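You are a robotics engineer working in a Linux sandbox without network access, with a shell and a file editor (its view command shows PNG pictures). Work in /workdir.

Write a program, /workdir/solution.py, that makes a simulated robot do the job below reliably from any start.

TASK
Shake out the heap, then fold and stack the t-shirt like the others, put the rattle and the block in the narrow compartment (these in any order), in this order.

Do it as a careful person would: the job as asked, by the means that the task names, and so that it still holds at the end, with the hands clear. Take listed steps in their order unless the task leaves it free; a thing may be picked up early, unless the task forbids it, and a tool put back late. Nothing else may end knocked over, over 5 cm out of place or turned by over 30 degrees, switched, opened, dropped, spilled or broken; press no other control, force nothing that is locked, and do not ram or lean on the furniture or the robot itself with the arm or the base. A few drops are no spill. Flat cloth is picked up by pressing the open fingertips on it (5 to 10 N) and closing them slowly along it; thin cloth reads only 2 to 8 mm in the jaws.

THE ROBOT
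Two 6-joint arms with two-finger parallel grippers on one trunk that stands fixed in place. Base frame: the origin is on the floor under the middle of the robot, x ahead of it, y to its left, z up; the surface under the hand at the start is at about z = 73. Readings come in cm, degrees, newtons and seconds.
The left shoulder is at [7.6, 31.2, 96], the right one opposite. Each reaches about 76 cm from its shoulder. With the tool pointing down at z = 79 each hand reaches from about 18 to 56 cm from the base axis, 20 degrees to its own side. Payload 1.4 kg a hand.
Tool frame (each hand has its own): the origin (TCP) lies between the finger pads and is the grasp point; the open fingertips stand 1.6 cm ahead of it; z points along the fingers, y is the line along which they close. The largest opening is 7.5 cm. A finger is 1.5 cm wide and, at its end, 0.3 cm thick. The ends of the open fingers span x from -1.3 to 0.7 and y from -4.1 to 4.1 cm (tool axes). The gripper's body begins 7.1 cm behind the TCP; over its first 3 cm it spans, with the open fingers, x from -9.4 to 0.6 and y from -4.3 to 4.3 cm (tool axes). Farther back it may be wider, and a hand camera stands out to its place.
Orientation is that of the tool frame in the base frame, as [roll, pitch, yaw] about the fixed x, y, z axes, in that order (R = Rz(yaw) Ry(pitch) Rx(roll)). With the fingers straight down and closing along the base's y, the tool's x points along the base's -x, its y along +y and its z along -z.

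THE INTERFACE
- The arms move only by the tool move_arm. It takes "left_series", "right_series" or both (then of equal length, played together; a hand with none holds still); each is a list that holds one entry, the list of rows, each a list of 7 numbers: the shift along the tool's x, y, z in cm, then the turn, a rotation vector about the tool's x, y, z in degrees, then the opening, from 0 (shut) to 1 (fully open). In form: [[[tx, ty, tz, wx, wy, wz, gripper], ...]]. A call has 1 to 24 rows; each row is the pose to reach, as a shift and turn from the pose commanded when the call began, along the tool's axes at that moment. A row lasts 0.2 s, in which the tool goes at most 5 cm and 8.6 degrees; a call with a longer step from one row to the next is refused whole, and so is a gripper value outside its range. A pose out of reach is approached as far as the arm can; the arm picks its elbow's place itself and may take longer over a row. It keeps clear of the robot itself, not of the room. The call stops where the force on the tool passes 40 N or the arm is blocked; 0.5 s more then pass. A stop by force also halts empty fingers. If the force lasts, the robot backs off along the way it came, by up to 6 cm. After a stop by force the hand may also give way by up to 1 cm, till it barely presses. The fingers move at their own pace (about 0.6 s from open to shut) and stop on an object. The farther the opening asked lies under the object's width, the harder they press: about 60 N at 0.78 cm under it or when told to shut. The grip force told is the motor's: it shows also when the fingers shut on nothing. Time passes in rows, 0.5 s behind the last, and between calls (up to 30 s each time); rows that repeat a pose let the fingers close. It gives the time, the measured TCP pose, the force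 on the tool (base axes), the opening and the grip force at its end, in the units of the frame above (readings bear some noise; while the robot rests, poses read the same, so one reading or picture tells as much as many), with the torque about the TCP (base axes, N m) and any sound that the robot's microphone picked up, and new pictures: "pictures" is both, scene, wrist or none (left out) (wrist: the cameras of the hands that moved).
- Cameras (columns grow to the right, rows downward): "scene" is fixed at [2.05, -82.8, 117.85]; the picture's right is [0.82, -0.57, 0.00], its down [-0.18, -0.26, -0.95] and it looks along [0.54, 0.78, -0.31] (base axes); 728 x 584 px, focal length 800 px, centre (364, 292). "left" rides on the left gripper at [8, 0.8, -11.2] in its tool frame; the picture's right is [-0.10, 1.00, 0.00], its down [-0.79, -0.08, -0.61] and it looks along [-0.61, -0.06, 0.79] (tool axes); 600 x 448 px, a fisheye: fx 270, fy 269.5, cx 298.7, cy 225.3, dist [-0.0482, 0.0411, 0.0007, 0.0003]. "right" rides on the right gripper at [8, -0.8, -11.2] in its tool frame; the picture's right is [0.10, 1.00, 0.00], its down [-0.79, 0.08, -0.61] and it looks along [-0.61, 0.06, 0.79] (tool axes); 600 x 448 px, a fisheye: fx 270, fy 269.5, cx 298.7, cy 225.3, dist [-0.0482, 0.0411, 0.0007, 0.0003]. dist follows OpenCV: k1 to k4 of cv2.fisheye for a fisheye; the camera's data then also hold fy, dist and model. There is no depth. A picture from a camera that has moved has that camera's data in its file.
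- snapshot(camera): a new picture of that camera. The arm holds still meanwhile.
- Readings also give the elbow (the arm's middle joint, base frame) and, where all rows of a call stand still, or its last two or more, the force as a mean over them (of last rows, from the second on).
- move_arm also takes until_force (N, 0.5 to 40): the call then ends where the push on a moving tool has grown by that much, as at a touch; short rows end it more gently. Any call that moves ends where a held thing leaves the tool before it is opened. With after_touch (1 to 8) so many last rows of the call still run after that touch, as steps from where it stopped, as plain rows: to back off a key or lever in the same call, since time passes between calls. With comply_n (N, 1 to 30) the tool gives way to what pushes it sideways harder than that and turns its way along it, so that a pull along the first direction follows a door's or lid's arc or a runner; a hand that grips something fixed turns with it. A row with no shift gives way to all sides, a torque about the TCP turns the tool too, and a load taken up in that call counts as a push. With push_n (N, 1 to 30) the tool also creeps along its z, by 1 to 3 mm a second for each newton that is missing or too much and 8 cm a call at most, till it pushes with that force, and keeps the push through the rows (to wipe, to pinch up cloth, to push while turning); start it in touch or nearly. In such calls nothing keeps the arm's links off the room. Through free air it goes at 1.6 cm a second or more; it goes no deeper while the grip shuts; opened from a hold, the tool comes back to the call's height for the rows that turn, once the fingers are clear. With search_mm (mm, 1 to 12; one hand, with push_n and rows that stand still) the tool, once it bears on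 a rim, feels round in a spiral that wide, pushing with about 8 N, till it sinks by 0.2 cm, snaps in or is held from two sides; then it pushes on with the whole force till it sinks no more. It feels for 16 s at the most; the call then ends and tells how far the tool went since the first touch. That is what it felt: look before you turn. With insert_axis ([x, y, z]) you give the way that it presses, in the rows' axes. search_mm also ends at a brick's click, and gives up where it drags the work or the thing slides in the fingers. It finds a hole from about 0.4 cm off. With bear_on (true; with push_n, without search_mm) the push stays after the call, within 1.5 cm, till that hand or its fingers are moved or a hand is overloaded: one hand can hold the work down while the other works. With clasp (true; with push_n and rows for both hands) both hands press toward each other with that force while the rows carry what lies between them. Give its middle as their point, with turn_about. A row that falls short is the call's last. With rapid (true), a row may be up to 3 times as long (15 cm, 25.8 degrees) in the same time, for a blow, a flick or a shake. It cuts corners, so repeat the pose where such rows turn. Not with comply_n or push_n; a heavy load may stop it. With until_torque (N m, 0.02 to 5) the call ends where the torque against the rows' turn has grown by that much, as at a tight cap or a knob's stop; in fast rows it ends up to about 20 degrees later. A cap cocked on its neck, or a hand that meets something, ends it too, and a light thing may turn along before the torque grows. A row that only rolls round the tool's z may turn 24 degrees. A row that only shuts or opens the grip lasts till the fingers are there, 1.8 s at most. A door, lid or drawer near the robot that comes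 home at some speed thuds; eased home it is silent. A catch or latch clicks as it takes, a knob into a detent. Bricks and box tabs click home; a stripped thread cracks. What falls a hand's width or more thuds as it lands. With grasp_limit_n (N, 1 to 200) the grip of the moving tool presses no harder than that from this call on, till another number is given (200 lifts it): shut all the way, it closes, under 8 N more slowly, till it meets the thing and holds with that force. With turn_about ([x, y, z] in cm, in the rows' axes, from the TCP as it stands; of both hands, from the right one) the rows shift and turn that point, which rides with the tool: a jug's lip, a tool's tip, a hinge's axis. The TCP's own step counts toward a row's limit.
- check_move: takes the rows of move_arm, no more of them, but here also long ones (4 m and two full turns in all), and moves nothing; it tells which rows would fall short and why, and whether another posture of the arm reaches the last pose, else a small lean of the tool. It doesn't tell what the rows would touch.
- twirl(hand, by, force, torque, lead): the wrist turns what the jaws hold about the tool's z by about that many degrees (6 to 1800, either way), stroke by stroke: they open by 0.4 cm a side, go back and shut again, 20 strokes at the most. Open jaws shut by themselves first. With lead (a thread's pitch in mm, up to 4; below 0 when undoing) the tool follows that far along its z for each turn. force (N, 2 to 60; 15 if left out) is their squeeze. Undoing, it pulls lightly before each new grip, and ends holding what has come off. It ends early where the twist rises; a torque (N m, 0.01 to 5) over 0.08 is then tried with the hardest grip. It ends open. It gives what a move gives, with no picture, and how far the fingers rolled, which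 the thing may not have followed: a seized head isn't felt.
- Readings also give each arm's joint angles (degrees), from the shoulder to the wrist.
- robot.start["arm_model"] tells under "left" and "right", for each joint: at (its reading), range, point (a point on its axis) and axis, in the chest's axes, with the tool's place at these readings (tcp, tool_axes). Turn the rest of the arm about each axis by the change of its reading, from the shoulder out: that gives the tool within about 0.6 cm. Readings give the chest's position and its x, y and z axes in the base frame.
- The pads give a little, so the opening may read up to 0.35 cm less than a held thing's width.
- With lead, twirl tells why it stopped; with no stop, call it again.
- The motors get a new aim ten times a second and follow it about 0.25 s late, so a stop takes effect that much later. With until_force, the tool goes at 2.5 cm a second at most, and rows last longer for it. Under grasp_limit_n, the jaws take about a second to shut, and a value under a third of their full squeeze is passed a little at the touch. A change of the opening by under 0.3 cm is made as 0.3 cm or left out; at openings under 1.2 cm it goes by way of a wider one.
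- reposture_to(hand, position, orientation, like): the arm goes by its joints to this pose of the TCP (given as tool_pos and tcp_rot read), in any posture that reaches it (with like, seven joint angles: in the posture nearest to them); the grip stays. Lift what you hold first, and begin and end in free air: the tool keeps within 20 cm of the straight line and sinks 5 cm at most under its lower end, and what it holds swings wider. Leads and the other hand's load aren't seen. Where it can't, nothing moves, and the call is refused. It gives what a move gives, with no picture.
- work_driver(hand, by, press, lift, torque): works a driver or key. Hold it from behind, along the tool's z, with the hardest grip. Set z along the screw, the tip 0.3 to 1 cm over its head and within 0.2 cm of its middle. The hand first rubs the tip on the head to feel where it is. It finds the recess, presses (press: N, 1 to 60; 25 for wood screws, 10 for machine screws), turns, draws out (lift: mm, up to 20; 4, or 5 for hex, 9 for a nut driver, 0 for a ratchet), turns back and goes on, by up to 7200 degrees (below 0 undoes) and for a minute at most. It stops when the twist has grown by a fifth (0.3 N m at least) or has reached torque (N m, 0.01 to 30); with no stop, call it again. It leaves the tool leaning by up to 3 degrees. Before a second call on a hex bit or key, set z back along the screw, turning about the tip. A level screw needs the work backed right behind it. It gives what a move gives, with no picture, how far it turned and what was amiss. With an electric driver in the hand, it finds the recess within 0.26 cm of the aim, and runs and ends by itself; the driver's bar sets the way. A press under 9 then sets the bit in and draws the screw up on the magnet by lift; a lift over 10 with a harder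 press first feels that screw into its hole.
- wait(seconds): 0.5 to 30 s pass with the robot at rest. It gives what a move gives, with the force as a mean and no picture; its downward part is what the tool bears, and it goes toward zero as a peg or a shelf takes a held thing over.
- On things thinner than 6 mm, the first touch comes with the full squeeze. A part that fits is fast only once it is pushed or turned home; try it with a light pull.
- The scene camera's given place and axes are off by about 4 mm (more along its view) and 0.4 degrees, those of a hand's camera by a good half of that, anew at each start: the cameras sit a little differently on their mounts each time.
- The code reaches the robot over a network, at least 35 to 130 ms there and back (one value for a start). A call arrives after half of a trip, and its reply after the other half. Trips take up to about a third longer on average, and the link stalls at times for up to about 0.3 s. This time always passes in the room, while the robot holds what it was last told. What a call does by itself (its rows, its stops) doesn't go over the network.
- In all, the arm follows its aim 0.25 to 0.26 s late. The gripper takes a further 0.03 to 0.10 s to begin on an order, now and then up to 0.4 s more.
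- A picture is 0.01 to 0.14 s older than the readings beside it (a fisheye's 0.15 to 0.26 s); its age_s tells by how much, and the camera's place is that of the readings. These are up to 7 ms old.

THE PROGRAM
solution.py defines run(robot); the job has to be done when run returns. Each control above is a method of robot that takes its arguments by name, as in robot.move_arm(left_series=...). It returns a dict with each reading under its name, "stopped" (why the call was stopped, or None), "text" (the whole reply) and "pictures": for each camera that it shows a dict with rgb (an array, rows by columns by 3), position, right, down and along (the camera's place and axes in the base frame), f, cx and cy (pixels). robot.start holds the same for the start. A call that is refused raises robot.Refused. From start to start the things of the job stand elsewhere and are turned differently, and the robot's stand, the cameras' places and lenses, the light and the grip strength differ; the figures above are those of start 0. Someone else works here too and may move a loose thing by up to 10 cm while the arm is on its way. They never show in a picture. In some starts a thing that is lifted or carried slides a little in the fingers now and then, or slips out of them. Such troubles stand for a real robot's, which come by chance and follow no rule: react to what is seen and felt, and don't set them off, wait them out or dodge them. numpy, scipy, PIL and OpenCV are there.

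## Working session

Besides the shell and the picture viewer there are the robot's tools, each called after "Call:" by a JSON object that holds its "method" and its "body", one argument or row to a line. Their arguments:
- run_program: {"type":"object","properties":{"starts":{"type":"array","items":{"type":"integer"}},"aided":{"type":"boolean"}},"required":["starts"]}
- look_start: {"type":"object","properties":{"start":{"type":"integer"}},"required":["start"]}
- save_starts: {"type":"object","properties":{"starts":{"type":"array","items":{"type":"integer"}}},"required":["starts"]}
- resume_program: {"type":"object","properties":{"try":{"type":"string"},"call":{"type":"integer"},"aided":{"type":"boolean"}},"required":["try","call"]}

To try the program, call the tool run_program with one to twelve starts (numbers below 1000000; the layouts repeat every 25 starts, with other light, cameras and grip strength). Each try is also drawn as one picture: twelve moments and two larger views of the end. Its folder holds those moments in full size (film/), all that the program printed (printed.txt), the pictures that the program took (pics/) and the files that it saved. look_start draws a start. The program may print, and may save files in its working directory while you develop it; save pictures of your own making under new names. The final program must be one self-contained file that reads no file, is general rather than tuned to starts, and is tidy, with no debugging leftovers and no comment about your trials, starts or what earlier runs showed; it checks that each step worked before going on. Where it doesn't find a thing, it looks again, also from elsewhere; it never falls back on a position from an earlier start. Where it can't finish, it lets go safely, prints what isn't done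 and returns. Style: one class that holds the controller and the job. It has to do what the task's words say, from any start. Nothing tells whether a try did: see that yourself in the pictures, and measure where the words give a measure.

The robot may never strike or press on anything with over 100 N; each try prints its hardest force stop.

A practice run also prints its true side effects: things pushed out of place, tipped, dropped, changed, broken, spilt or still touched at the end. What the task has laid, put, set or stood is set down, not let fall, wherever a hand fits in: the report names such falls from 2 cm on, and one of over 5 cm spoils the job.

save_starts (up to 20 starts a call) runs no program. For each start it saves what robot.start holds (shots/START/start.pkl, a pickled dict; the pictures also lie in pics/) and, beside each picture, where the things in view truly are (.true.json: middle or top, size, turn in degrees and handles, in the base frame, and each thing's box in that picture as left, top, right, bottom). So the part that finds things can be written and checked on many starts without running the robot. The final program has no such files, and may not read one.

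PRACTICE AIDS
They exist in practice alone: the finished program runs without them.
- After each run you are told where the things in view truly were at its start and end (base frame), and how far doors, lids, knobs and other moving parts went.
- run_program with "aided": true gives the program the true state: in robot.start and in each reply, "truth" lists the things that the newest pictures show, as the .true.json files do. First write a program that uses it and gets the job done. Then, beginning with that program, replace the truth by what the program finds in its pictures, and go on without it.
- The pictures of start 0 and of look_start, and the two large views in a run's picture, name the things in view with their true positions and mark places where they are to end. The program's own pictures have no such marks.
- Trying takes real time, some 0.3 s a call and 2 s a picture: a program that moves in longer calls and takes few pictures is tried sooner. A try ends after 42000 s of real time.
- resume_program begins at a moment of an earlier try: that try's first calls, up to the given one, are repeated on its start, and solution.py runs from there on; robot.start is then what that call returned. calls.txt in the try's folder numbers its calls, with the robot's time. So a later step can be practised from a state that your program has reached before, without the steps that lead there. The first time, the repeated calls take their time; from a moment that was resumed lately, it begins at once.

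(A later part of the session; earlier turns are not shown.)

```bash
cd /workdir/dev; cat s/p2.py
```

```text
    # ---- Seeing ----

    def camera_mount(self, hand):
        """The place and axes of a hand's camera, in tool axes."""
        picture, (tip, rot) = self.reading["pictures"][hand], self.read_pose(hand)
        return (picture["position"] - tip) @ rot, np.array([picture[key] for key in ("right", "down", "along")]) @ rot

    def camera(self, view):
        (eye, axes), (tip, rot) = self.mount[view.hand], self.pose(view.hand, view.joints)
        return tip + rot @ eye, axes @ rot.T

    def on_plane(self, view, pixels, z):
        eye, axes = self.camera(view)
        rays = to_rays(view.picture, pixels) @ axes
        return eye + rays * (z - eye[2]) / np.minimum(rays[..., 2:], -1e-3)

    def from_above(self, view, z, *masks):
        """Masks of a picture on the plan view, for things at height z."""
        eye, axes = self.camera(view)
        pixels = to_pixels(view.picture, (GRID + np.float32(z * UP - eye)) @ np.float32(axes.T))
        return [cv2.remap(mask.astype(np.float32), pixels, None, cv2.INTER_LINEAR) > 0.5 for mask in masks]

    def unhidden(self, view, pixels):
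        """The part of a picture in which neither the hand nor the robot's beam is in the way."""
        free = np.ones(pixels.shape[:2], np.uint8)
        eye, axes = self.mount[view.hand]
        free[length(pixels - [view.picture["cx"], view.picture["cy"]]) > 290] = 0
        free[296:, 100:500] = 0
        for side in (1, -1):
            finger = np.array([[x, side * (self.width(view.hand) / 2 + y), z]
                               for xs, ys, z in (((-1.2, 1.2), (-0.3, 0.7), 0.3), ((-9.3, 1.1), (-0.3, 3), -8.7))
                               for x in xs for y in ys])
            cv2.fillConvexPoly(free, cv2.convexHull(np.int32(to_pixels(view.picture, (finger - eye) @ axes.T))), 0)
        for z in (80, 83, 86):
            if z < self.camera(view)[0][2]:
                free[outside(self.on_plane(view, pixels, z), *BEAM_OUTLINE) < 1] = 0
        return free > 0

    def interpret(self, hand, picture):
        """Sort a picture's pixels by their colour against that of the table, which is grey."""
        view = SimpleNamespace(hand=hand, picture=picture, joints=self.joints(hand, measured=True))
        pixels = np.dstack(np.indices(picture["rgb"].shape[:2])[::-1])
        ground = self.on_plane(view, pixels, TABLE_Z)
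        view.seen = self.unhidden(view, pixels)
        zone = view.seen & (length(ground) < 72 if self.table is None else outside(ground, *self.table, TABLE_SIZE) < 0)
        zone = zone if zone.sum() > 500 else view.seen
        logs = np.log(cv2.GaussianBlur(picture["rgb"].astype(np.float32), (0, 0), 1.0) + 6)
        light, red, blue = logs[..., 1], logs[..., 0] - logs[..., 1], logs[..., 2] - logs[..., 1]
        green = -0.62 * red - 0.38 * blue
        lit = zone & (light > np.percentile(light[zone], 95) - 0.9) & (logs.min(2) < np.log(250))
        grey = lit & (np.abs(green - commonest(green[lit & (red - blue < 0.3)], -0.12, 0.075)) < 0.02)
        grey = grey & (red - blue < np.percentile((red - blue)[grey], 15) + 0.06) if grey.any() else zone
        view.glare = max(0, abs(np.exp(np.median(light[grey])) - 127) - 63)
        light, red, blue, green = (channel - np.median(channel[grey]) for channel in (light, red, blue, green))
        bright = view.seen & (light > -1.6)
        view.table = view.seen & (np.abs(red) < 0.06) & (np.abs(blue) < 0.06) & (np.abs(light + 0.15) < 0.5)
        view.warm = red - blue > 0.035
        clipped = logs[..., 1] > np.log(250)
        view.cloth = bright & ((green > 0.07) & (red < -0.02) & (blue < 0.1) | clipped & (red < -0.035))
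        view.blue = bright & (blue - red > 0.45) & (blue > 0.1)
        view.red = bright & (red > 0.3) & (red + blue > 0.05)
        view.reddish = bright & (red > 0.11)
        view.wood = bright & (red > 0.08) & (blue < -0.17) & ~view.red
        view.pink = bright & (red > 0.11) & (red + blue > 0.03) & (light > -0.6)
        return view

    def look(self, hands):
        """Fresh views from resting hands; the best of a few where they are badly exposed."""
        views = {hand: [] for hand in hands}
        for _ in range(3):
            self.send({hand: [self.aim[hand]] for hand in hands}, pictures="wrist")
            for hand in hands:
                views[hand].append(self.interpret(hand, self.reading["pictures"][hand]))
                self.glare[hand] += 0.3 * (views[hand][-1].glare - self.glare[hand])
            best = [min(views[hand], key=lambda view: view.glare) for hand in hands]
            if all(view.glare < 20 for view in best):
                break
        return best

    def viewpoint(self, hand, points):
        """The cost and pose of a hand's steepest and closest free view of a polygon."""
        points = perimeter(points, 32)
        picture, (eye, axes) = self.robot.start["pictures"][hand], self.mount[hand]
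        middle = (points.max(0) + points.min(0)) / 2
        heading = azimuth(middle - ROOT[hand])
        back, height, roll, spin = combinations(range(-16, 57, 8), range(20, 57, 4), range(-24, 25, 12), range(-120, 121, 15))
        eyes = middle - back[:, None] * toward(heading) + height[:, None] * UP
        rots = turn("z", heading) @ turn("xzy", roll, spin, -np.degrees(np.arctan2(back, height))) @ DOWN @ turn("y", 16)
        tips = eyes - rots @ eye
        q, _, gap = self.room(hand, tips, rots)
        blocked = (gap < 1) | (self.from_wall(tips) < 4) | (tips[:, 2] < 88) | (q[:, 2] < 42)
        x, y = (to_pixels(picture, (points - eyes[:, None]) @ rots @ axes.T) - [picture["cx"], picture["cy"]]).T
        spare = np.min([y + 220, 285 - np.hypot(x, y), np.clip(1.7 * np.abs(x) - 85, -47, 70) - y], (0, 1))
        cost = (np.maximum(20 - spare, 0) + 30 * np.abs(back) / height + 0.3 * height
                + 0.1 * np.abs(roll) + 0.04 * np.abs(spin) + 1e3 * blocked)
        return cost.min(), (tips[cost.argmin()], rots[cost.argmin()])

    def view_of(self, points, hands=HANDS):
        options = {hand: self.viewpoint(hand, points) for hand in hands}
        hand = min(hands, key=lambda hand: options[hand][0] + 0.7 * self.glare[hand])
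        self.opening[hand] = 0.0
        self.reach({hand: options[hand][1]})
        return self.look([hand])[0]

    def survey(self, sweep=0):
        """Views over all that lies before the robot; another sweep looks from other places."""
        views = []
        self.opening = dict.fromkeys(HANDS, 0.0)
        for stop in (((10, 20), (35, 25)), ((-15, 30), (-5, 25)), ((-40, 25), (-35, 5))):
            self.travel({hand: (ROOT[hand] + 23 * toward(heading - 12 * sweep) + (12 - 4 * sweep) * UP,
                                tool(heading - 12 * sweep, lean, 25 * sweep)) for hand, (heading, lean) in zip(HANDS, stop)})
            views += self.look(HANDS)
        return views

    def patches(self, view, mask, z, ground=None):
        """Outlines, at height z, of the patches that are wholly in view and lie on the given ground."""
        found = []
        for outline in outlines(mask)[:8]:
            patch = filled(mask.shape, [cv2.convexHull(outline)])
            ring = morph(patch, cv2.MORPH_DILATE, 7) & ~morph(patch, cv2.MORPH_DILATE, 3)
            inside = outline.min() > 1 and np.all(outline.max(0) < np.array(mask.shape[::-1]) - 2)
            whole = inside and len(outline) > 12 and view.seen[morph(patch, cv2.MORPH_DILATE, 2)].all()
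            if whole and (ground is None or ground[ring].mean() > 0.35):
                found.append(self.on_plane(view, outline, z))
        return [outline for outline in found if self.table is None
                or outside(outline.mean(0), *self.table, TABLE_SIZE) < 2]

    def see_rattle(self, view, ground):
        """Middle and direction of the rattle, whose ends are two blue knobs."""
        knobs = map(centroid, self.patches(view, morph(view.blue, cv2.MORPH_CLOSE, 1), MIDDLE_Z["rattle"], ground))
        knobs = [middle for middle, area in knobs if 4 < area < 60]
        pairs = [(a, b) for i, a in enumerate(knobs) for b in knobs[:i] if 5.5 < length(a - b) < 11.5]
        return next((((a + b) / 2, unit(a - b)) for a, b in pairs), None)

    def see_block(self, view, ground):
        """Middle and direction of the block: what its outline covers at both its foot and its top."""
        eye, z = self.camera(view)[0], MIDDLE_Z["block"]
        blurred = self.patches(view, morph(grown(view.red, view.reddish), cv2.MORPH_CLOSE, 3), z, view.table)
        for outline in blurred + self.patches(view, morph(view.red, cv2.MORPH_CLOSE, 3), z, ground):
            foot, top = (cv2.convexHull(np.float32(outline + (eye - outline) * rise / (eye[2] - z))[:, :2].copy())
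                         for rise in (-1.8, 1.8))
            area, square = cv2.intersectConvexConvex(foot, top)
            if 7 < area < 30:
                _, sides, angle = cv2.minAreaRect(square)
                if max(sides) < 1.7 * min(sides):
                    rays = unit(outline - eye)
                    ray = rays.max(0) + rays.min(0)
                    return eye + ray * (z - eye[2]) / ray[2], toward(angle)
        return None

    def see_toys(self, view, ground):
        found = {"rattle": self.see_rattle(view, ground), "block": self.see_block(view, ground)}
        return {name: toy for name, toy in found.items() if toy is not None}

    def landmarks(self, view):
        found = {name: toy[0] for name, toy in self.see_toys(view, view.table).items()}
        for name, mask in (("heap", view.cloth), ("pile", view.pink)):
            for middle, area in map(centroid, self.patches(view, morph(mask, cv2.MORPH_OPEN, 1), MIDDLE_Z[name])[:2]):
                if 180 < area < 520:
                    found[name] = middle
        return {name: middle for name, middle in found.items() if length(middle) < 110}

    def calibrate(self, views):
        """Find the joints' offsets that make all views agree on where the things lie."""
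        sights = []
        for view in views:
            eye, axes = self.camera(view)
            sights.append({name: (middle, axes @ unit(middle - eye)) for name, middle in self.landmarks(view).items()})
        names = sorted({name for sight in sights for name in sight})
        guesses = [np.median([sight[name][0] for sight in sights if name in sight], 0) for name in names]
        usual = np.array([0.0, 45, 75, 60, 0, 0])
        spread = np.r_[[0.5, 0.7, 0.9, 2.7, 1.2, 2.0, 0.35, 0.3, 0.25] * 2, [20] * 2 * len(names)]

        def misfit(scaled):
            x = scaled * spread
            for hand, errors in zip(HANDS, (x[:9], x[9:18])):
                self.joint_error[hand] = errors[:6]
                self.root[hand] = ROOT[hand] + errors[6:] + forward(usual)[0] - forward(usual + errors[:6] + sag(usual))[0]
            places = {name: guess + np.r_[shift, 0] for name, guess, shift in zip(names, guesses, x[18:].reshape(-1, 2))}
            misses = [scaled]
            for view, sight in zip(views, sights):
                eye, axes = self.camera(view)
                for name, (_, ray) in sight.items():
                    miss = np.degrees(axes @ unit(places[name] - eye) - ray) / (0.25 if name in TOYS else 0.5)
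                    misses.append(miss / (1 + miss @ miss / 9) ** 0.4)
            return np.concatenate(misses)

        misfit(least_squares(misfit, np.zeros(len(spread)), ftol=1e-4, max_nfev=40).x)
        return dict(zip(names, guesses))

    def see_table(self, views, around):
        """Middle of the table and the direction of the wall behind it."""
        top = seen = 0
        for view in views:
            masks = self.from_above(view, TABLE_Z, view.table & ~view.warm | view.cloth | view.blue, view.seen)
            top, seen = top + masks[0], seen + masks[1]
        evidence = (2 * top - seen) / np.maximum(seen, 1.5)
        rough = azimuth(fit_rectangle(evidence, TABLE_SIZE, around, range(-84, 85, 4))[1])
        return fit_rectangle(evidence, TABLE_SIZE, around, rough + np.arange(-3, 3.1, 0.5))

    def see_tray(self, views):
        """Middle of the tray and the direction of its narrow compartment, or None."""
        evidence = wood = pile = 0
        for view in views:
            body = morph(view.wood | view.pink | view.red, cv2.MORPH_OPEN, 1)
            foot, bare_foot = self.from_above(view, TABLE_Z, body, view.table)
            top, bare_top, wooden, soft = self.from_above(view, RIM_Z, body, view.table, view.wood, view.pink | view.cloth)
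            evidence = evidence + 1.0 * (foot & top) - 1.0 * (bare_foot | bare_top)
            wood, pile = wood | wooden, pile | soft
        solid = morph((evidence > 0) & (outside(GRID, *self.table, TABLE_SIZE) < -0.5), cv2.MORPH_CLOSE, 3)
        body = filled(solid.shape, [cv2.convexHull(outline) for outline in outlines(solid)[:1]])
        wood, pile = GRID[body & (wood > 0)], GRID[body & (pile > 0)]
        if min(len(wood), len(pile)) < 40 * CELLS_PER_CM ** 2:
            return None
        evidence = np.where(body & (evidence >= 0), 1.0, -1.0 * (evidence < 0) * ~morph(body, cv2.MORPH_ERODE, 8))
        rough = azimuth(wood.mean(0) - pile.mean(0))
        rough = azimuth(fit_rectangle(evidence, TRAY_SIZE, GRID[body].mean(0), rough + np.arange(-60, 61, 5))[1])
        return fit_rectangle(evidence, TRAY_SIZE, GRID[body].mean(0), rough + np.arange(-4, 4.1, 0.5))

    def see_cloth(self, area, z):
        """The points of the plan view that the shirt covers, taking its edges to lie at height z."""
        for _ in range(3):
            view = self.view_of(area)
            mask, seen = self.from_above(view, z, view.cloth, view.seen)
            parts = outlines(morph(mask & (outside(GRID, *self.table, TABLE_SIZE) < 2), cv2.MORPH_OPEN, 1))
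            mask = filled(mask.shape, [part for part in parts if cv2.contourArea(part) > 0.15 * cv2.contourArea(parts[0])])
            found = mask.sum() > 120 * CELLS_PER_CM ** 2
            if found and seen[morph(mask, cv2.MORPH_DILATE, 1)].all():
                break
            area = 1.25 * (area - area.mean(0)) + at((GRID[mask] if found else area).mean(0), z)
        if not found:
            raise RuntimeError("the shirt is not in view")
        return GRID[mask].astype(float)

    def see_pile(self, view):
        """Middle and direction of the pile's top shirt, or of its place in the tray where glare hides it."""
        expected = self.pile()
        pink, seen = self.from_above(view, PILE_Z, view.pink, view.seen)
        evidence = (2.0 * pink - seen) * (outside(GRID, *expected, PILE_SIZE) < 6)
        if np.count_nonzero(evidence > 0) < 265 * CELLS_PER_CM ** 2:
            return expected
        body = fit_rectangle(evidence, PILE_SIZE - 1, expected[0], azimuth(expected[1]) + np.arange(-8, 9, 1))
        return spot(body, 0, 0.4), body[1]

    def note_toys(self, views):
        """Remember where the toys lie on the table, each from the steepest view of it."""
        sights = [(length(toy[0] - self.camera(view)[0]), name, toy)
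                  for view in views for name, toy in self.see_toys(view, view.table).items()]
        self.toys.update({name: toy for _, name, toy in sorted(sights, key=lambda sight: -sight[0])})

    def take_stock(self):
        """Calibrate the arms and find the table, the heap, the tray and the toys."""
        views = []
        for sweep in (0, 1, -1):
            views += self.survey(sweep)
            things = self.calibrate(views)
            if "heap" in things:
                self.table = self.see_table(views, things["heap"])
                self.tray = self.see_tray(views)
                self.note_toys(views)
            if self.tray is not None and len(self.toys) == len(TOYS):
                break
        if self.tray is None:
            raise RuntimeError("the heap or the tray was not found")
        views.append(self.view_of(corners(*self.tray, TRAY_SIZE + 6) + RIM_Z * UP, ["right"]))
        views += [self.view_of(ring(things["heap"], 16), [hand]) for hand in HANDS[::-1]]
        self.heap = self.calibrate(views).get("heap", things["heap"])
        self.table = self.see_table(views, self.heap)
        self.home = self.tray = self.see_tray(views) or self.tray
        self.note_toys(views)
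```

```bash
cd /workdir/dev; cat s/p1.py
```

```text
"""Shake out, fold and stack a baby t-shirt, then put a rattle and a block in the tray.

Lengths are in cm and angles in degrees, in the base frame. A hand's pose is the
point between its fingertips together with the rotation matrix of its tool frame.
"""
from contextlib import suppress
from types import SimpleNamespace

import cv2
import numpy as np
from scipy.optimize import least_squares
from scipy.spatial.transform import Rotation

HANDS = ("left", "right")
SIDE = {"left": 1, "right": -1}
OTHER = {"left": "right", "right": "left"}
UP = np.array([0, 0, 1.0])
FAR = 999 * UP
DOWN = np.diag([-1.0, 1.0, -1.0])

# The robot. Points on a hand are given in tool axes, from its fingertips.
ROOT = {hand: np.array([6.0, 30.0 * SIDE[hand], 96.0]) for hand in HANDS}
JOINT_LOW = np.array([-145.0, -85, 5, -85, -84, -115])
JOINT_HIGH = np.array([145.0, 115, 170, 85, 84, 115])
FRICTION = np.array([0.12, 0.29, 0.16, 0.23, 0.2, 0.17])
TCP = np.array([0.3, 0, -1.6])
WRIST = np.array([-4.1, 0, -18.23])
FINGER_BALLS = np.array([[-2, 2.8, -5], [-2, -2.8, -5]])
HAND_BALLS = np.array([*FINGER_BALLS, [-8.1, 2.5, -8.9], [-8.1, -2.5, -8.9], [-4.1, 3.2, -10.6], [-4.1, -3.2, -10.6],
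                       [-4.1, 0, -14.1], [-4.1, 0, -18.6], [8.8, 0, -13.4]])
CAMERA_BALL = len(HAND_BALLS) - 1
BALL_RADII = np.array([1.8, 1.8, 1.3, 1.3, 2.2, 2.2, 3.2, 3.5, 1.5, 3.7, 4.5, 5, 5, 5, 5])
BEAM = (np.array([4.0, 0, 83]), np.eye(3), np.array([12.0, 44, 3]))
BEAM_OUTLINE = (BEAM[0], np.array([1.0, 0, 0]), 2 * BEAM[2])
JAWS = 7.5
NO_ROOM = 450

# The things. Flat sizes are (depth away from the robot, width).
TABLE_Z, RIM_Z, PILE_Z = 73.0, 75.6, 77.4
TABLE_SIZE = np.array([52.0, 120.0])
TRAY_SIZE = np.array([34.5, 25.0])
PILE_SIZE = np.array([19.9, 18.0])
PILE_IN_TRAY, COMPARTMENT_IN_TRAY = -4.9, 12.9
MIDDLE_Z = {"rattle": 74.6, "block": 74.9, "heap": 75.0, "pile": PILE_Z}
TOYS = ("rattle", "block")
TOY_SIZE = {"rattle": np.array([11.4, 3.8, 3.3]), "block": np.array([3.8, 3.8, 3.8])}
TOY_OPENING = {"rattle": 0.55, "block": 0.9}
TOY_IN_COMPARTMENT = {"rattle": 3.9, "block": -6.4}
HALF_SHIRT = np.array([(4.8, 0), (14.6, 0), (14.6, 8), (14.6, 16), (20, 22.8), (23, 29), (13, 35), (4.8, 38.5)])
SHIRT = np.vstack([HALF_SHIRT, HALF_SHIRT[::-1] * [-1, 1]])
COLLAR_OUTLINE = np.array([(0, 0.2), (2, 0.4), (3.5, 0.9), (4.5, 1.4), (5.5, 1.0), (7, 0.1)])
STROKES = [SimpleNamespace(start=(-2.8, 10), end=(-5, 39), z=74.05, opens=[(-6, 34.5), (-11, 31)]),
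           SimpleNamespace(start=(-2, 15), end=(21, 33.5), z=74.38, opens=[(6, 34.5), (11, 31), (17, 27)]),
           SimpleNamespace(start=(0, 17), end=(-21, 33.5), z=74.38, opens=[(-16, 26)])]

# The plan view on which pictures are measured.
CELLS_PER_CM = 4
GRID = np.stack(np.meshgrid(np.arange(-40, 120, 1 / CELLS_PER_CM), np.arange(-120, 100, 1 / CELLS_PER_CM),
                            [0], indexing="ij"), -1)[:, :, 0].astype(np.float32)


def unit(v):
    return v / (np.linalg.norm(v, axis=-1, keepdims=True) + 1e-12)


def length(v):
    """Horizontal length."""
    return np.hypot(v[..., 0], v[..., 1])


def azimuth(v):
    return np.degrees(np.arctan2(v[..., 1], v[..., 0]))


def toward(angle):
    """Horizontal unit vector with this azimuth."""
    angle = np.radians(angle)
    return np.stack([np.cos(angle), np.sin(angle), 0 * angle], -1)


def left_of(v):
    return np.cross(UP, v)


def at(point, z):
    """The same point at another height."""
    return point * np.array([1, 1, 0]) + z * UP


def wrap(angle, period=360):
    return (angle + period / 2) % period - period / 2


def turn(axes, *angles):
    """Rotation matrices for turns about fixed axes, one after the other."""
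    angles = np.stack(np.broadcast_arrays(*angles), -1)
    turns = Rotation.from_euler(axes, angles.reshape(-1, len(axes)), degrees=True)
    return turns.as_matrix().reshape(*angles.shape[:-1], 3, 3)


def about(vector):
    return Rotation.from_rotvec(vector, degrees=True).as_matrix()


def rotation_vector(matrix):
    return Rotation.from_matrix(matrix).as_rotvec(degrees=True)


def tool(yaw, lean, spin=0):
    """Fingers down, spun about themselves, then leaning toward the azimuth yaw."""
    return turn("zyz", spin, -np.asarray(lean), yaw) @ DOWN


def combinations(*choices):
    return [axis.ravel() for axis in np.meshgrid(*choices, indexing="ij")]


def spot(frame, right, ahead, z=TABLE_Z):
    """A point given in a flat frame, which is a pair of origin and direction ahead."""
    origin, along = frame
    return at(origin + np.asarray(ahead)[..., None] * along - np.asarray(right)[..., None] * left_of(along), z)


def within(frame, points):
    """How far points lie to the right and ahead in a flat frame."""
    origin, along = frame
    return (origin - points) @ left_of(along), (points - origin) @ along


def ring(middle, radius):
    return middle + radius * toward(np.arange(0, 360, 45))


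def corners(middle, along, size):
    """Corners of a flat rectangle, in order round it."""
    return np.array([middle + (along * i * size[0] + left_of(along) * j * size[1]) / 2
                     for i, j in ((1, 1), (1, -1), (-1, -1), (-1, 1))])


def perimeter(polygon, count):
    """About so many points round a polygon."""
    return np.concatenate(np.linspace(polygon, np.roll(polygon, 1, 0), count // len(polygon), endpoint=False))


def outside(points, middle, along, size):
    """How far points lie outside a flat rectangle; negative inside it."""
    x = np.abs(((points - middle) * along).sum(-1)) - size[0] / 2
    y = np.abs(((points - middle) * left_of(along)).sum(-1)) - size[1] / 2
    return np.hypot(np.maximum(x, 0), np.maximum(y, 0)) + np.minimum(np.maximum(x, y), 0)


def farthest(points, direction, band=0.5):
    """The middle of a shape's outermost end in a direction."""
    direction = unit(direction)
    reach = points @ direction
    middle = points[reach > reach.max() - band].mean(0)
    return middle + direction * (reach.max() - middle @ direction)


def strain(margins):
    """A cost that grows fast as any of the margins, in cm, runs out."""
    return np.exp(-np.array(margins) / 2).sum(0)


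def hover(tips, rots):
    """Where a hand waits before a grip, with the thing in its camera's view."""
    return tips - 6 * rots[..., 2] + 4 * UP


def forward(q):
    """Pose of an ideal arm's hand, from the arm's root."""
    q2, q3, q4 = np.radians(np.cumsum(q[1:4]) - [0, 90, 180])
    out = 2 + 26.4 * np.sin(q2) + 24.5 * np.cos(q3) + 6 * np.sin(q3) - 7.4 * np.sin(q4)
    up = 26.4 * np.cos(q2) - 24.5 * np.sin(q3) + 6 * np.cos(q3) - 7.4 * np.cos(q4)
    rot = turn("yz", np.degrees(q4), q[0]) @ turn("zx", q[5], q[4]) @ DOWN
    return toward(q[0]) * out + UP * up - rot @ WRIST, rot


def inverse(tips, rots):
    """Joint angles of an ideal arm for a stack of poses, and whether the arm is long enough."""
    wrist = tips + rots @ WRIST
    yaw = np.arctan2(wrist[:, 1], wrist[:, 0])
    c, s, m = np.cos(yaw)[:, None], np.sin(yaw)[:, None], rots @ DOWN
    out, side, up = c * m[:, 0] + s * m[:, 1], c * m[:, 1] - s * m[:, 0], m[:, 2]
    pitch = np.arctan2(out[:, 2], up[:, 2])
    roll, spin = np.arcsin(np.clip(-side[:, 2], -1, 1)), np.arctan2(side[:, 0], side[:, 1])
    r, z = length(wrist) - 2 + 7.4 * np.sin(pitch), wrist[:, 2] + 7.4 * np.cos(pitch)
    upper, lower = 26.4, np.hypot(24.5, 6)
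    stretch = (r * r + z * z - upper ** 2 - lower ** 2) / (2 * upper * lower)
    bend = np.arccos(np.clip(stretch, -1, 1))
    q2 = np.arctan2(r, z) - np.arctan2(lower * np.sin(bend), upper + lower * np.cos(bend))
    q3 = bend + np.arctan2(6, 24.5)
    q = np.degrees(np.stack([yaw, q2, q3, wrap(pitch - q2 - q3 + np.pi, 2 * np.pi), roll, spin], 1))
    return q, (np.abs(stretch) < 0.945) & (length(wrist) > 11)


def sag(q):
    """How far the joints give under the arm's weight, which their readings don't show."""
    q = np.radians(q.T)
    return np.array([0 * q[0], 0.7 * np.sin(q[1]), 0 * q[2], np.sin(q[1] + q[2] + q[3]),
                     -0.6 * np.sin(q[4]), 0 * q[5]]).T


def arm_balls(tips, rots, q):
    """Middles of the balls that cover a hand and its forearm, from the arm's root."""
    out, q2 = toward(q[:, 0]), np.radians(q[:, 1:2])
    pitch = np.radians(q[:, 1:4].sum(1, keepdims=True) - 180)
    wrist = tips + rots @ WRIST
    joint = wrist + 7.4 * (np.sin(pitch) * out + np.cos(pitch) * UP)
    motor = wrist + 5.3 * (np.cos(pitch) * out - np.sin(pitch) * UP)
    elbow = (2 + 26.4 * np.sin(q2)) * out + 26.4 * np.cos(q2) * UP
    hand = np.atleast_2d(tips)[:, None] + HAND_BALLS @ rots.transpose(0, 2, 1)
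    arm = np.stack([motor, joint, (2 * joint + elbow) / 3, (joint + 2 * elbow) / 3, elbow, 0.6 * elbow], 1)
    return np.concatenate([hand, arm], 1)


def arms_gap(balls, others):
    """The least gap between two arms' balls."""
    squares = ((balls ** 2).sum(-1)[..., None] + (others ** 2).sum(-1)[..., None, :]
               - 2 * balls @ np.swapaxes(others, -1, -2))
    return (np.sqrt(np.abs(squares)) - BALL_RADII[:, None] - BALL_RADII).min((-2, -1))


def lens(picture, angle):
    """Distance from a picture's centre, in focal lengths, at which a ray at this angle (rad) lands."""
    if "dist" not in picture:
        return np.tan(np.minimum(angle, 1.4))
    return angle * np.polyval([*picture["dist"][::-1], 1], angle * angle)


def to_pixels(picture, rays):
    off = length(rays) + 1e-9
    scale = picture["f"] * lens(picture, np.arctan2(off, rays[..., 2])) / off
    return (rays[..., :2] * scale[..., None] + [picture["cx"], picture["cy"]]).astype(np.float32)


def to_rays(picture, pixels):
    off = (pixels - np.array([picture["cx"], picture["cy"]])) / picture["f"]
    angles = np.linspace(0, 1.4, 200)
    angle = np.interp(length(off), lens(picture, angles), angles)[..., None]
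    return np.concatenate([unit(off) * np.sin(angle), np.cos(angle)], -1)


def commonest(values, low, high):
    counts, edges = np.histogram(values, 60, (low, high))
    return edges[np.convolve(counts, np.hanning(9), "same").argmax():][:2].mean()


def morph(mask, operation, radius):
    disc = cv2.getStructuringElement(cv2.MORPH_ELLIPSE, (2 * radius + 1,) * 2)
    return cv2.morphologyEx(mask.astype(np.uint8), operation, disc) > 0


def outlines(mask):
    """The outlines of a mask's patches, the largest first."""
    found = cv2.findContours(mask.astype(np.uint8), cv2.RETR_EXTERNAL, cv2.CHAIN_APPROX_NONE)[0]
    return [outline[:, 0] for outline in sorted(found, key=cv2.contourArea, reverse=True)]


def filled(shape, patches):
    return cv2.drawContours(np.zeros(shape, np.uint8), patches, -1, 1, -1) > 0


def grown(seeds, mask):
    """The patches of a mask that hold a seed."""
    labels = cv2.connectedComponents(mask.astype(np.uint8))[1]
    return mask & np.isin(labels, labels[seeds & mask])


def centroid(outline):
    """Middle and area of a flat outline."""
    moments = cv2.moments(outline[:, :2].astype(np.float32))
    area = moments["m00"] + 1e-9
    return np.array([moments["m10"] / area, moments["m01"] / area, outline[0, 2]]), area


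def fit_rectangle(evidence, size, around, angles):
    """Middle and direction of the rectangle, near a point, across whose edges evidence falls off most."""
    steps = np.arange(-0.85 * max(size), 0.85 * max(size), 1 / CELLS_PER_CM)
    near = np.hypot(steps, steps[:, None]) < 0.3 * max(size)
    fits = []
    for angle in angles:
        along, across = toward(angle), toward(angle + 90)
        first = (around + steps[0] * (along + across) - GRID[0, 0]) * CELLS_PER_CM
        turned = cv2.warpAffine(evidence.astype(np.float32), np.c_[across, along, first][1::-1],
                                (len(steps),) * 2, flags=cv2.INTER_LINEAR | cv2.WARP_INVERSE_MAP)
        inner, exact, outer = (cv2.boxFilter(turned, -1, [int(side * CELLS_PER_CM) | 1 for side in size[::-1] + more],
                                             normalize=False, borderType=cv2.BORDER_CONSTANT) for more in (-6, 0, 6))
        score = cv2.GaussianBlur(2.05 * exact - inner - outer, (0, 0), 2) * near
        i, j = np.unravel_index(score.argmax(), score.shape)
        fits.append((score[i, j], at(around, 0) + steps[i] * along + steps[j] * across, along))
    return max(fits, key=lambda fit: fit[0])[1:]


class GiftPacker:
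    """The controller and the job. A step that finds it has failed raises RuntimeError."""

    def __init__(self, robot):
        self.robot = robot
        self.troubles = RuntimeError, robot.Refused
        self.reading = robot.start
        self.aim = {hand: self.read_pose(hand) for hand in HANDS}
        self.opening = {hand: min(1.0, self.width(hand) / JAWS) for hand in HANDS}
        self.joint_error = {hand: np.zeros(6) for hand in HANDS}
        self.root = dict(ROOT)
        self.mount = {hand: self.camera_mount(hand) for hand in HANDS}
        self.glare = dict.fromkeys(HANDS, 0.0)
        self.table = None
        self.tray = None
        self.home = None
        self.heap = None
        self.toys = {}
        self.stacked = False
        self.deviations = turn("zxy", *combinations(range(-90, 91, 15), range(-45, 46, 15), range(-98, 43, 7)))

    # ---- The arms ----

    def read_pose(self, hand):
        rot = turn("xyz", *self.reading[hand + "_tcp_rot"])
        return self.reading[hand + "_tool_pos"] - rot @ TCP, rot

    def width(self, hand):
        return self.reading[hand + "_grip_width"]

    def joints(self, hand, measured=False):
        tip, rot = self.read_pose(hand) if measured else self.aim[hand]
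        return inverse(tip - ROOT[hand], rot[None])[0][0]

    def pose(self, hand, q=None):
        """Where a hand truly is at these joint readings (by default, the commanded ones)."""
        q = self.joints(hand) if q is None else q
        tip, rot = forward(q + self.joint_error[hand] + sag(q))
        return tip + self.root[hand], rot

    def measured(self, hand):
        return self.pose(hand, self.joints(hand, measured=True))[0]

    def room(self, hand, tips, rots):
        """For a stack of true poses: joint readings, the arm's balls, and their clearance."""
        true_q, reached = inverse(tips - self.root[hand], rots)
        q = true_q - self.joint_error[hand] - sag(true_q)
        balls = self.root[hand] + arm_balls(tips - self.root[hand], rots, true_q)
        gap = balls[..., 2] - TABLE_Z - 0.5
        gap[:, CAMERA_BALL] = np.minimum(gap[:, CAMERA_BALL], np.linalg.norm(balls[:, CAMERA_BALL] - ROOT[hand], axis=1) - 11)
        boxes = [(*BEAM, 3.8)]
        if self.table is not None:
            gap = np.minimum(gap, self.from_wall(balls) - 1.0)
        if self.tray is not None:
            axes = turn("z", azimuth(self.tray[1]))
            boxes += [(spot(self.tray, 0, 0), axes, [*TRAY_SIZE / 2, 3.5], 0.7),
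                      (spot(self.tray, 0, PILE_IN_TRAY), axes, [*PILE_SIZE / 2, 4.5 + 3.5 * self.stacked], 0.7)]
        boxes += [(middle, turn("z", azimuth(along)), TOY_SIZE[name] / 2, 0.7) for name, (middle, along) in self.toys.items()]
        for middle, axes, half, margin in boxes:
            beyond = np.maximum(np.abs((balls - middle) @ axes) - half, 0)
            gap = np.minimum(gap, np.linalg.norm(beyond, axis=2) - margin)
        reached &= np.all((q >= JOINT_LOW) & (q <= JOINT_HIGH), 1)
        return q, balls, np.where(reached, (gap - BALL_RADII)[:, len(FINGER_BALLS):].min(1), -99.0)

    def from_wall(self, points):
        return (self.table[0] - points) @ self.table[1] + TABLE_SIZE[0] / 2

    def balls(self, hand):
        tip, rot = self.pose(hand)
        return self.room(hand, tip, rot[None])[1][0]

    def postures(self, hand, poses, others):
        """Joint readings and balls along poses, whose rotations may bend to stay in reach and clear."""
        last, total, trail = self.joints(hand)[None], np.zeros(1), []
        for (tip, rot), other in zip(poses, others):
            heading = turn("z", azimuth(tip - ROOT[hand]))
            rots = heading @ self.deviations @ (heading.T @ rot)
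            q, balls, gap = self.room(hand, tip, rots)
            if gap.max() < -1.5:
                raise RuntimeError(f"the {hand} arm has no room at {np.round(tip)}")
            off = 3 - np.einsum("nij,ij->n", rots, rot)
            cost = off + 100 * np.minimum(gap, 0) ** 2 + np.minimum(arms_gap(balls, other) - 4, 0) ** 2 * 5
            if len(trail) == len(poses) - 1:
                cost += 20 * off + 20 * (off > 1e-6)
            best = np.argsort(cost)[:200]
            moves = total + 4 * (np.radians(q[best, None] - last) ** 2).sum(2)
            trail.append((q[best], balls[best], moves.argmin(1)))
            last, total = q[best], moves.min(1) + cost[best]
        choice, chosen = total.argmin(), []
        for q, balls, before in reversed(trail):
            chosen.insert(0, (q[choice], balls[choice]))
            choice = before[choice]
        return [np.array(column) for column in zip(*chosen)]

    def send(self, rows, **options):
        """Command each hand's list of poses, as they are read. Returns whether all were reached."""
        count = len(next(iter(rows.values())))
        for first in range(0, count, 24):
            series = {}
            for hand, poses in rows.items():
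                tip0, rot0 = self.aim[hand]
                series[hand + "_series"] = [[
                    np.r_[rot0.T @ (tip + rot @ TCP - tip0) - TCP, rotation_vector(rot0.T @ rot),
                          self.opening[hand]].tolist() for tip, rot in poses[first:first + 24]]]
            self.reading = self.robot.move_arm(**series, **options)
            short = {key.split()[0]: str(note) for key, note in self.reading.items() if "out of reach" in key}
            cut = self.reading["stopped"] or any("short by 0.0 cm" not in note for note in short.values())
            for hand, poses in rows.items():
                (tip, rot), read = poses[first:first + 24][-1], self.read_pose(hand)
                kept = read[1] if hand in short else rot
                self.aim[hand] = read if cut else (tip + (rot - kept) @ TCP, kept)
            if self.reading["stopped"]:
                raise RuntimeError(f"a move was stopped: {self.reading['stopped']}")
            if cut:
                return False
        return True

    def drive(self, courses, step, swivel=8.0):
        """Go through joint readings, ahead of the joints' friction, by at most step cm and swivel degrees a row."""
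        courses = {hand: np.vstack([self.joints(hand), q]) for hand, q in courses.items()}
        marks = np.arange(len(next(iter(courses.values()))))
        for q in courses.values():
            q[1:-1] += FRICTION * np.tanh(q[2:] - q[1:-1])

        def poses(hand, times):
            between = np.array([np.interp(times, marks, joint) for joint in courses[hand].T]).T
            heights = np.interp(times, marks, [forward(q)[0][2] for q in courses[hand]])
            return [(ROOT[hand] + at(tip, z), rot) for (tip, rot), z in zip(map(forward, between), heights)]

        times, need = np.linspace(0, marks[-1], 6 * marks[-1] + 1), 1e-6
        for hand in courses:
            tips, rots = map(np.array, zip(*poses(hand, times)))
            swivels = rotation_vector(rots[1:] @ rots[:-1].transpose(0, 2, 1))
            need = np.maximum(need, np.linalg.norm([np.diff(tips, axis=0) / step, swivels / swivel], axis=2).max(0))
        rows = np.r_[0, np.cumsum(need)]
        times = np.interp(np.linspace(0, rows[-1], int(np.ceil(rows[-1])) + 1)[1:], rows, times)
        if not self.send({hand: poses(hand, times) for hand in courses}):
            if swivel < 3:
                raise RuntimeError("an arm could not follow its way")
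            nearest = sum(np.abs(q - self.joints(hand)).sum(1) for hand, q in courses.items()).argmin()
            self.drive({hand: q[min(nearest + 1, marks[-1]):] for hand, q in courses.items()}, step * 0.6, swivel * 0.6)

    def trace(self, stations, step=4.5):
        """Move in straight lines through stations, each a dict of the hands' true poses."""
        last = {hand: self.pose(hand) for hand in stations[0]}
        dense = {hand: [] for hand in last}
        for station in stations:
            changes = {hand: (tip - last[hand][0], rotation_vector(rot @ last[hand][1].T))
                       for hand, (tip, rot) in station.items()}
            count = 1 + int(max(np.linalg.norm([shift / 7, swivel / 25], axis=1).max()
                                for shift, swivel in changes.values()))
            for hand, (shift, swivel) in changes.items():
                dense[hand] += [(self.within_reach(hand, last[hand][0] + shift * t), about(swivel * t) @ last[hand][1])
                                for t in np.arange(1, count + 1) / count]
            last = station
        order = sorted(dense, key=lambda hand: -max(length(tip - ROOT[hand]) for tip, _ in dense[hand]))
        others = [self.balls(OTHER[order[0]]) + FAR * (len(order) - 1)] * len(dense[order[0]])
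        courses = {}
        for hand in order + order[:len(order) - 1]:
            courses[hand], others = self.postures(hand, dense[hand], others)
        self.drive(courses, step)

    def within_reach(self, hand, tip, margin=2):
        """The nearest point that the hand gets to, with a margin to the wall."""
        if self.table is not None:
            tip = tip - self.table[1] * max(0, margin - self.from_wall(tip))
        out = at(tip - self.root[hand], 0)
        return tip - unit(out) * max(0, length(out) - np.interp(tip[2], [74, 90, 105, 115], [72.5, 76, 76, 73.5]))

    def ground(self, point, radius=0):
        """Height of the table, or of the pile if that lies within a radius of the point."""
        if self.tray is None or outside(point, *self.pile(), PILE_SIZE) > radius:
            return TABLE_Z
        return PILE_Z + 3 * self.stacked

    def pile(self):
        return spot(self.tray, 0, PILE_IN_TRAY), self.tray[1]

    def route(self, ends, lead, height):
        """Close stations between joint readings, over what lies between. With a lead, that side's hand goes first."""
        count = 3 * (1 + int((1 + abs(lead)) * max(np.abs(b - a).max() for a, b in ends.values()) / 18))
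        stations = [{} for _ in range(count)]
        for hand, (a, b) in ends.items():
            start, end = self.pose(hand, a)[0], self.pose(hand, b)[0]
            clear = min(height, min(start[2], end[2]) + length(end - start))
            times = (1 + abs(lead)) * np.arange(1, count + 1) / count + min(0, lead * SIDE[hand])
            for station, t in zip(stations, np.clip(times, 0, 1)):
                tip, rot = self.pose(hand, a + (b - a) * t)
                if 0 < t < 1:
                    tip = self.within_reach(hand, at(tip, max(tip[2], clear, self.ground(tip, 12) + 5)), 8)
                station[hand] = tip, rot
        return stations

    def apart(self, station):
        """The gap between the arms at a station; a hand that it doesn't name stays where it is."""
        poses = {hand: station.get(hand) or self.pose(hand) for hand in HANDS}
        return arms_gap(*(self.room(hand, tip, rot[None])[1][0] for hand, (tip, rot) in poses.items()))

    def travel(self, goals, height=91):
        """Go to poses in free air, joint by joint, with the timing that keeps the arms apart."""
        ends = {hand: (self.joints(hand), self.postures(hand, [goal], [self.balls(hand) + FAR])[0][0])
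                for hand, goal in goals.items()}
        routes = []
        for lead in (0, 0.5, -0.5, 1, -1) if len(goals) == 2 else (0,):
            stations = self.route(ends, lead, height)
            routes.append((min(map(self.apart, stations)), stations[2::3]))
            if routes[-1][0] > min(8, self.apart({}), self.apart(stations[-1])) - 0.5:
                break
        self.trace(max(routes, key=lambda route: route[0])[1])
        if any([self.regain(hand) for hand in goals]):
            self.trace([goals])

    def regain(self, hand):
        """If a free hand isn't where it was sent, as may happen after a cut move, count on from where it is."""
        (tip, rot), read = self.aim[hand], self.read_pose(hand)
        astray = np.linalg.norm(read[0] - tip) > 1 or np.linalg.norm(rotation_vector(read[1] @ rot.T)) > 2
        if astray:
            self.aim[hand] = read
        return astray

    def ease(self, hand):
        """Back an arm away from whatever it has come too close to."""
        for _ in range(4):
            q = self.joints(hand) + np.stack(combinations(*[(0, -5, 5)] * 4, [0], [0]), 1)
            tips, rots = map(np.array, zip(*(self.pose(hand, joints) for joints in q)))
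            _, balls, gap = self.room(hand, tips, rots)
            score = (np.minimum(arms_gap(balls, self.balls(OTHER[hand])), 7) + np.minimum(gap, 0.5)
                     + np.minimum(tips[:, 2] - tips[0, 2], 0) - 0.05 * np.linalg.norm(tips - tips[0], axis=1))
            if score.argmax() == 0:
                break
            self.drive({hand: q[[score.argmax()]]}, 2.5)

    def reach(self, goals):
        """Travel to goals, with a hand that has none out of the way."""
        idle = [hand for hand in HANDS
                if hand not in goals and np.linalg.norm(self.pose(hand)[0] - self.rest(hand)[0]) > 5]
        if goals or idle:
            self.travel({**goals, **{hand: self.rest(hand) for hand in idle}})

    @staticmethod
    def rest(hand):
        return ROOT[hand] + 22 * toward(25 * SIDE[hand]) + 7 * UP, tool(25 * SIDE[hand], 20)

    def shift(self, hands, *offsets, step=4.0):
        """Move hands through offsets from where they are, as far as possible without turning them."""
        poses = {hand: self.pose(hand) for hand in hands}
        self.trace([{hand: (tip + offset, rot) for hand, (tip, rot) in poses.items()} for offset in offsets], step)

    def jaws(self, hands, opening):
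        self.opening.update({hand: opening for hand in hands})
        self.send({hand: [self.aim[hand]] for hand in hands})

    def settle(self, tips):
        """Make up for the soft joints, so that the fingertips rest where they should."""
        self.trace([{hand: (self.pose(hand)[0] + np.clip(tip - self.measured(hand), -1.2, 1.2), self.pose(hand)[1])
                     for hand, tip in tips.items()}])

    def crowding(self, hand, points, rots):
        """For each rotation, a cost that rises with a twisted wrist and with lack of room at the points."""
        rooms = [self.room(hand, point, rots) for point in points]
        return 0.1 * np.abs(rooms[0][0][:, 5]) - 100 * np.minimum(np.min([gap for _, _, gap in rooms], 0), 0)

    def choose(self, options):
        """Given each hand's (points, rotations, costs), the best rotations with the arms apart, and their cost."""
        costs, rots, balls = [], [], []
        for hand, (points, candidates, cost) in options.items():
            cost = cost + self.crowding(hand, points, candidates)
            best = np.argsort(cost)[np.unique(np.geomspace(1, max(1, np.sum(cost < 400)), 200).astype(int)) - 1]
            costs.append(cost[best])
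            rots.append(candidates[best])
            balls.append([self.room(hand, point[best] if point.ndim > 1 else point, candidates[best])[1] for point in points])
        total = costs[0]
        if len(options) == 2:
            gap = np.min([arms_gap(mine[:, None], other) for mine, other in zip(*balls)], 0)
            total = costs[0][:, None] + costs[1] + 20 * np.maximum(4.5 - gap, 0) ** 2
        chosen = np.unravel_index(total.argmin(), total.shape)
        return {hand: candidates[i] for hand, candidates, i in zip(options, rots, chosen)}, total.min()

    def bent(self, hand, points, rot, hinge):
        """Options for a hand that holds cloth: near a rotation, turning about the hinge rather than twisting it."""
        heading = turn("z", azimuth(points[0] - ROOT[hand]))
        turns = heading @ self.deviations @ heading.T
        twist = np.degrees(np.arccos(np.clip(turns @ hinge @ hinge, -1, 1)))
        return points, turns @ rot, twist ** 2 / 50 + 0.3 * np.linalg.norm(rotation_vector(turns), axis=1)

    @staticmethod
    def level(point, closing, slack, lean, outward=0 * UP):
        """Options for jaws that close level, about along the azimuth closing, with their middle outward of a point."""
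        side, off, leans = combinations((90, -90), range(-slack, slack + 1, 5), range(-30, 43, 4))
        rots = tool(closing + side + off, leans)
        tips = point + rots[:, :, 1] * (rots[:, :, 1] @ outward)[:, None]
        return [tips, tips + 7.3 * UP], rots, 0.5 * np.abs(leans - lean) + 60 * (off / max(slack, 1)) ** 2
```

```bash
cd /workdir/dev; cat big.py; cat hf.py | head -50; python3 hf.py 026; python3 t5.py 026
```

```text
"""big.py RUN starts: bundle and stack, large"""
from lg import *
ims=[];W=316
for s in starts(*sys.argv[1:3]):
    L=Log(sys.argv[1],s);u=lambda a:[n for n in a if n+1 not in a];ns=u(L.find('look','square_up'))
    if not ns: continue
    B=[e for e in L.rec('axis') if 'stack' in e['stage']][-1];fold,size=B['out'];P=L.rec('see_pile')[-1]['out']
    for n,fr,z in ((B['n'],(spot(fold,0,size/2),fold[1]),75),(ns[0],P,79)):
        im,px=L.top(n,fr,z,14,W);T=L.truth(n,'green')
        if T:
            cv2.circle(im,px(np.array(T['neck'])),3,(0,0,255),-1);cv2.polylines(im,[np.array([px(np.array(p)) for p in T['corners']])],True,(255,255,0),1)
            cv2.putText(im,'%.1f'%T['top_z'],(W-50,14),0,.5,(0,0,255),1)
        ims.append(im)
grid(ims,6)
"""hf.py RUNS: the half fold: fingertips and true neck in the strip's frame (0 = shoulder end), and the bundle's extent"""
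from lg import *
for run in sys.argv[1].split(','):
  for s in starts(run):
    L=Log(run,s);A=[e for e in L.rec('axis') if 'fold' in e['stage']];B=[e for e in L.rec('axis') if 'stack' in e['stage']]
    if not B: continue
    top,size=A[-1]['out'];ns=[n for n in L.M if 'fold' in L.M[n]['stage'] and n>A[-1]['n']];o=f'{run} {s:>3} len {size:.1f}'
    def st(n): g=L.at(n);return np.array([within(top,g.measured(h)) for h in HANDS])
    def nk(n): return np.array(within(top,np.array(L.truth(n,'green')['neck'])))
    def hm(n): return np.array(within(top,np.array(L.truth(n,'green')['own_corners'][:2]).mean(0)))
    p=[n for n in ns if L.M[n]['stage'][-2:]==['pinch','jaws']];t=[n for n in ns if 'turn_over' in L.M[n]['stage']][-1];b,bs=B[0]['out'];g=L.at(p[-1])
    o+=f" n{nk(A[-1]['n'])} x{len(p)} w{g.width('left')}/{g.width('right')} rel{nk(p[-1])-st(p[-1]).mean(0)} | over f{st(t).mean(0)-[0,size]} rel{nk(t)-st(t).mean(0)} | rls{nk(B[0]['n'])-nk(t)} end{nk(B[0]['n'])-[0,size]} dhem{hm(B[0]['n'])-hm(A[-1]['n'])} crease {size-within(top,b[0])[1]:.1f} size {bs:.1f}"
    print(o)
026  50 len 41.7 n[-2.7  2.7] x1 w0.24/0.32 rel[-1.6  0.9] | over f[-0.1 -3.4] rel[-1.6 -0.5] | rls[-0.1  1.9] end[-1.8 -2. ] dhem[-0.4 -1. ] crease 22.1 size 22.0
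026  53 len 39.5 n[0.7 2.5] x1 w0.21/0.3 rel[-0.5 -1.9] | over f[ 0.  -3.2] rel[ 0.5 -1.6] | rls[-0.5  6.1] end[0.1 1.2] dhem[-0.2 -1.1] crease 18.6 size 21.7
026  54 len 37.7 n[0.2 1.3] x1 w0.27/0.32 rel[ 0.8 -2.2] | over f[ 0.3 -3.2] rel[ 0.1 -1.9] | rls[-0.4  7.1] end[-0.  2.] dhem[-0.  -0.2] crease 17.0 size 19.9
026  55 len 38.8 n[-1.1  2.6] x1 w0.28/0.3 rel[-1.1 -0.7] | over f[-0.3 -3.6] rel[-1.1 -0.4] | rls[0.  3.6] end[-1.4 -0.4] dhem[-0.2 -0.8] crease 19.2 size 18.7
026  81 len 41.0 n[-0.2  1.7] x1 w0.19/0.41 rel[ 0.7 -2.4] | over f[-0.6 -3.2] rel[ 1.  -1.2] | rls[-0.6  7.8] end[-0.2  3.4] dhem[-1.2 -0.5] crease 18.8 size 21.9
026  58 len 40.1 n[-1.2  2.7] x1 w0.27/0.34 rel[-0.9 -1.2] | over f[-0.5 -3.5] rel[-0.6 -1.2] | rls[-1.3  6. ] end[-2.4  1.3] dhem[-0.1 -0.3] crease 18.2 size 21.6
026  37 len 38.2 n[0.1 2.2] x1 w0.22/0.32 rel[ 0.6 -1.6] | over f[-0.3 -3.3] rel[ 1.3 -1.7] | rls[-1.2  6.3] end[-0.2  1.3] dhem[ 0.3 -1.5] crease 18.0 size 20.5
026  65 len 37.9 n[-1.3  2. ] x1 w0.26/0.44 rel[-1.3 -1.1] | over f[-0.  -3.3] rel[-1.4 -0.5] | rls[-0.5  5.7] end[-1.9  1.9] dhem[-0.3 -0.3] crease 16.7 size 20.0
026  41 len 39.0 n[-0.4  2.1] x2 w0.18/0.33 rel[ 0.3 -2.2] | over f[-0.5 -3.5] rel[0.6 0.3] | rls[-0.5  4.3] end[-0.4  1.1] dhem[ 0.3 -0.3] crease 17.7 size 19.8
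026  42 len 37.2 n[0.2 1.9] x2 w0.25/0.33 rel[-0.7 -2.1] | over f[ 0.  -3.4] rel[-0.9 -1.6] | rls[-0.6  6.1] end[-1.4  1.1] dhem[-0.1 -0.9] crease 17.2 size 18.4
026  95 len 38.6 n[-0.1  2.4] x1 w0.21/0.3 rel[ 0.2 -1.2] | over f[-0.5 -3.3] rel[0.9 0.3] | rls[-0.1  3. ] end[ 0.4 -0. ] dhem[ 0.7 -0.5] crease 18.0 size 18.8
026  46 len 39.0 n[-1.2  1.7] x1 w0.39/0.31 rel[-1.7 -2.6] | over f[ 0.1 -3.4] rel[-1.7 -2. ] | rls[-0.3  7.7] end[-1.9  2.3] dhem[ 0.5 -1.2] crease 18.1 size 21.3
026  50 22.0 over +3.3 +2.0 +1.3 neck [-3.7  6.9] d[-0.3 -0.8] dhem[-0. -0.] z78.9/79.0 y-6.5/-6.7 jaw yaw+0/-0 pitch+0/-11 lean-34/+21
026  53 21.7 over +4.1 +5.5 +5.1 neck [1.9 8. ] d[ 0.4 -0.5] dhem[ 0.  -0.1] z79.4/79.7 y-6.5/-6.4 jaw yaw+0/-15 pitch+2/-14 lean-41/+38
026  54 19.9 over +5.0 +6.3 +6.1 neck [0.1 8.5] d[-0.5 -0.4] dhem[-0.1 -0.1] z79.2/79.8 y-5.8/-6.2 jaw yaw-17/+38 pitch+3/-25 lean-63/-32
026  55 18.7 over +3.3 +1.0 +1.1 neck [-0.5 10.1] d[0. 0.] dhem[ 0.  -0.1] z79.1/78.9 y-5.3/-5.5 jaw yaw+0/+0 pitch+5/-0 lean-39/+34
026  81 21.9 over +8.2 +9.4 +9.5 neck [-1.  10.3] d[ 0.5 -0.1] dhem[ 0.3 -0.3] z79.5/78.9 y-6.3/-6.7 jaw yaw-9/-15 pitch+9/-0 lean-53/+10
026  58 21.6 over +4.8 +7.8 +7.3 neck [-2.1  9.3] d[ 0.3 -0.8] dhem[-0.1 -0.2] z79.8/79.0 y-6.4/-6.7 jaw yaw-7/+31 pitch-9/-7 lean-54/-15
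026  37 20.5 over +5.9 +5.2 +5.2 neck [0.1 9. ] d[ 0.1 -0.4] dhem[-0.  -0.4] z79.6/79.4 y-5.8/-5.5 jaw yaw+0/-15 pitch+2/-0 lean-41/+33
026  65 20.0 over +4.7 +3.0 +2.6 neck [0.2 9.8] d[ 0.1 -0.6] dhem[ 0.1 -0.2] z79.3/79.0 y-5.6/-5.5 jaw yaw-4/-5 pitch+8/-0 lean-54/+6
026  41 19.8 over +5.3 +4.3 +4.0 neck [-0.3  8.6] d[ 0.4 -0.7] dhem[ 0.2 -0.3] z79.0/79.6 y-5.5/-5.6 jaw yaw+0/-15 pitch+4/-17 lean-47/+27
026  42 18.4 over +3.1 +2.1 +1.8 neck [-1.2  9.6] d[-0.1 -0.3] dhem[-0.  -0.1] z78.9/79.0 y-5.2/-5.6 jaw yaw+0/+0 pitch+5/+0 lean-38/+34
026  95 18.8 over +2.9 +2.1 +1.7 neck [0.1 9.3] d[-0.7 -0.7] dhem[-0.4 -0.3] z79.6/78.9 y-5.2/-5.6 jaw yaw+1/-5 pitch+7/-0 lean-50/+18
026  46 21.3 over +5.3 +6.3 +5.3 neck [-2.2 10.3] d[-0.6 -1. ] dhem[-0.1 -0.1] z79.3/78.9 y-6.1/-6.5 jaw yaw-0/+0 pitch-0/+0 lean-34/+34
```

```bash
cd /workdir/dev; python3 big.py 026 all
```

```text
(no output)
```

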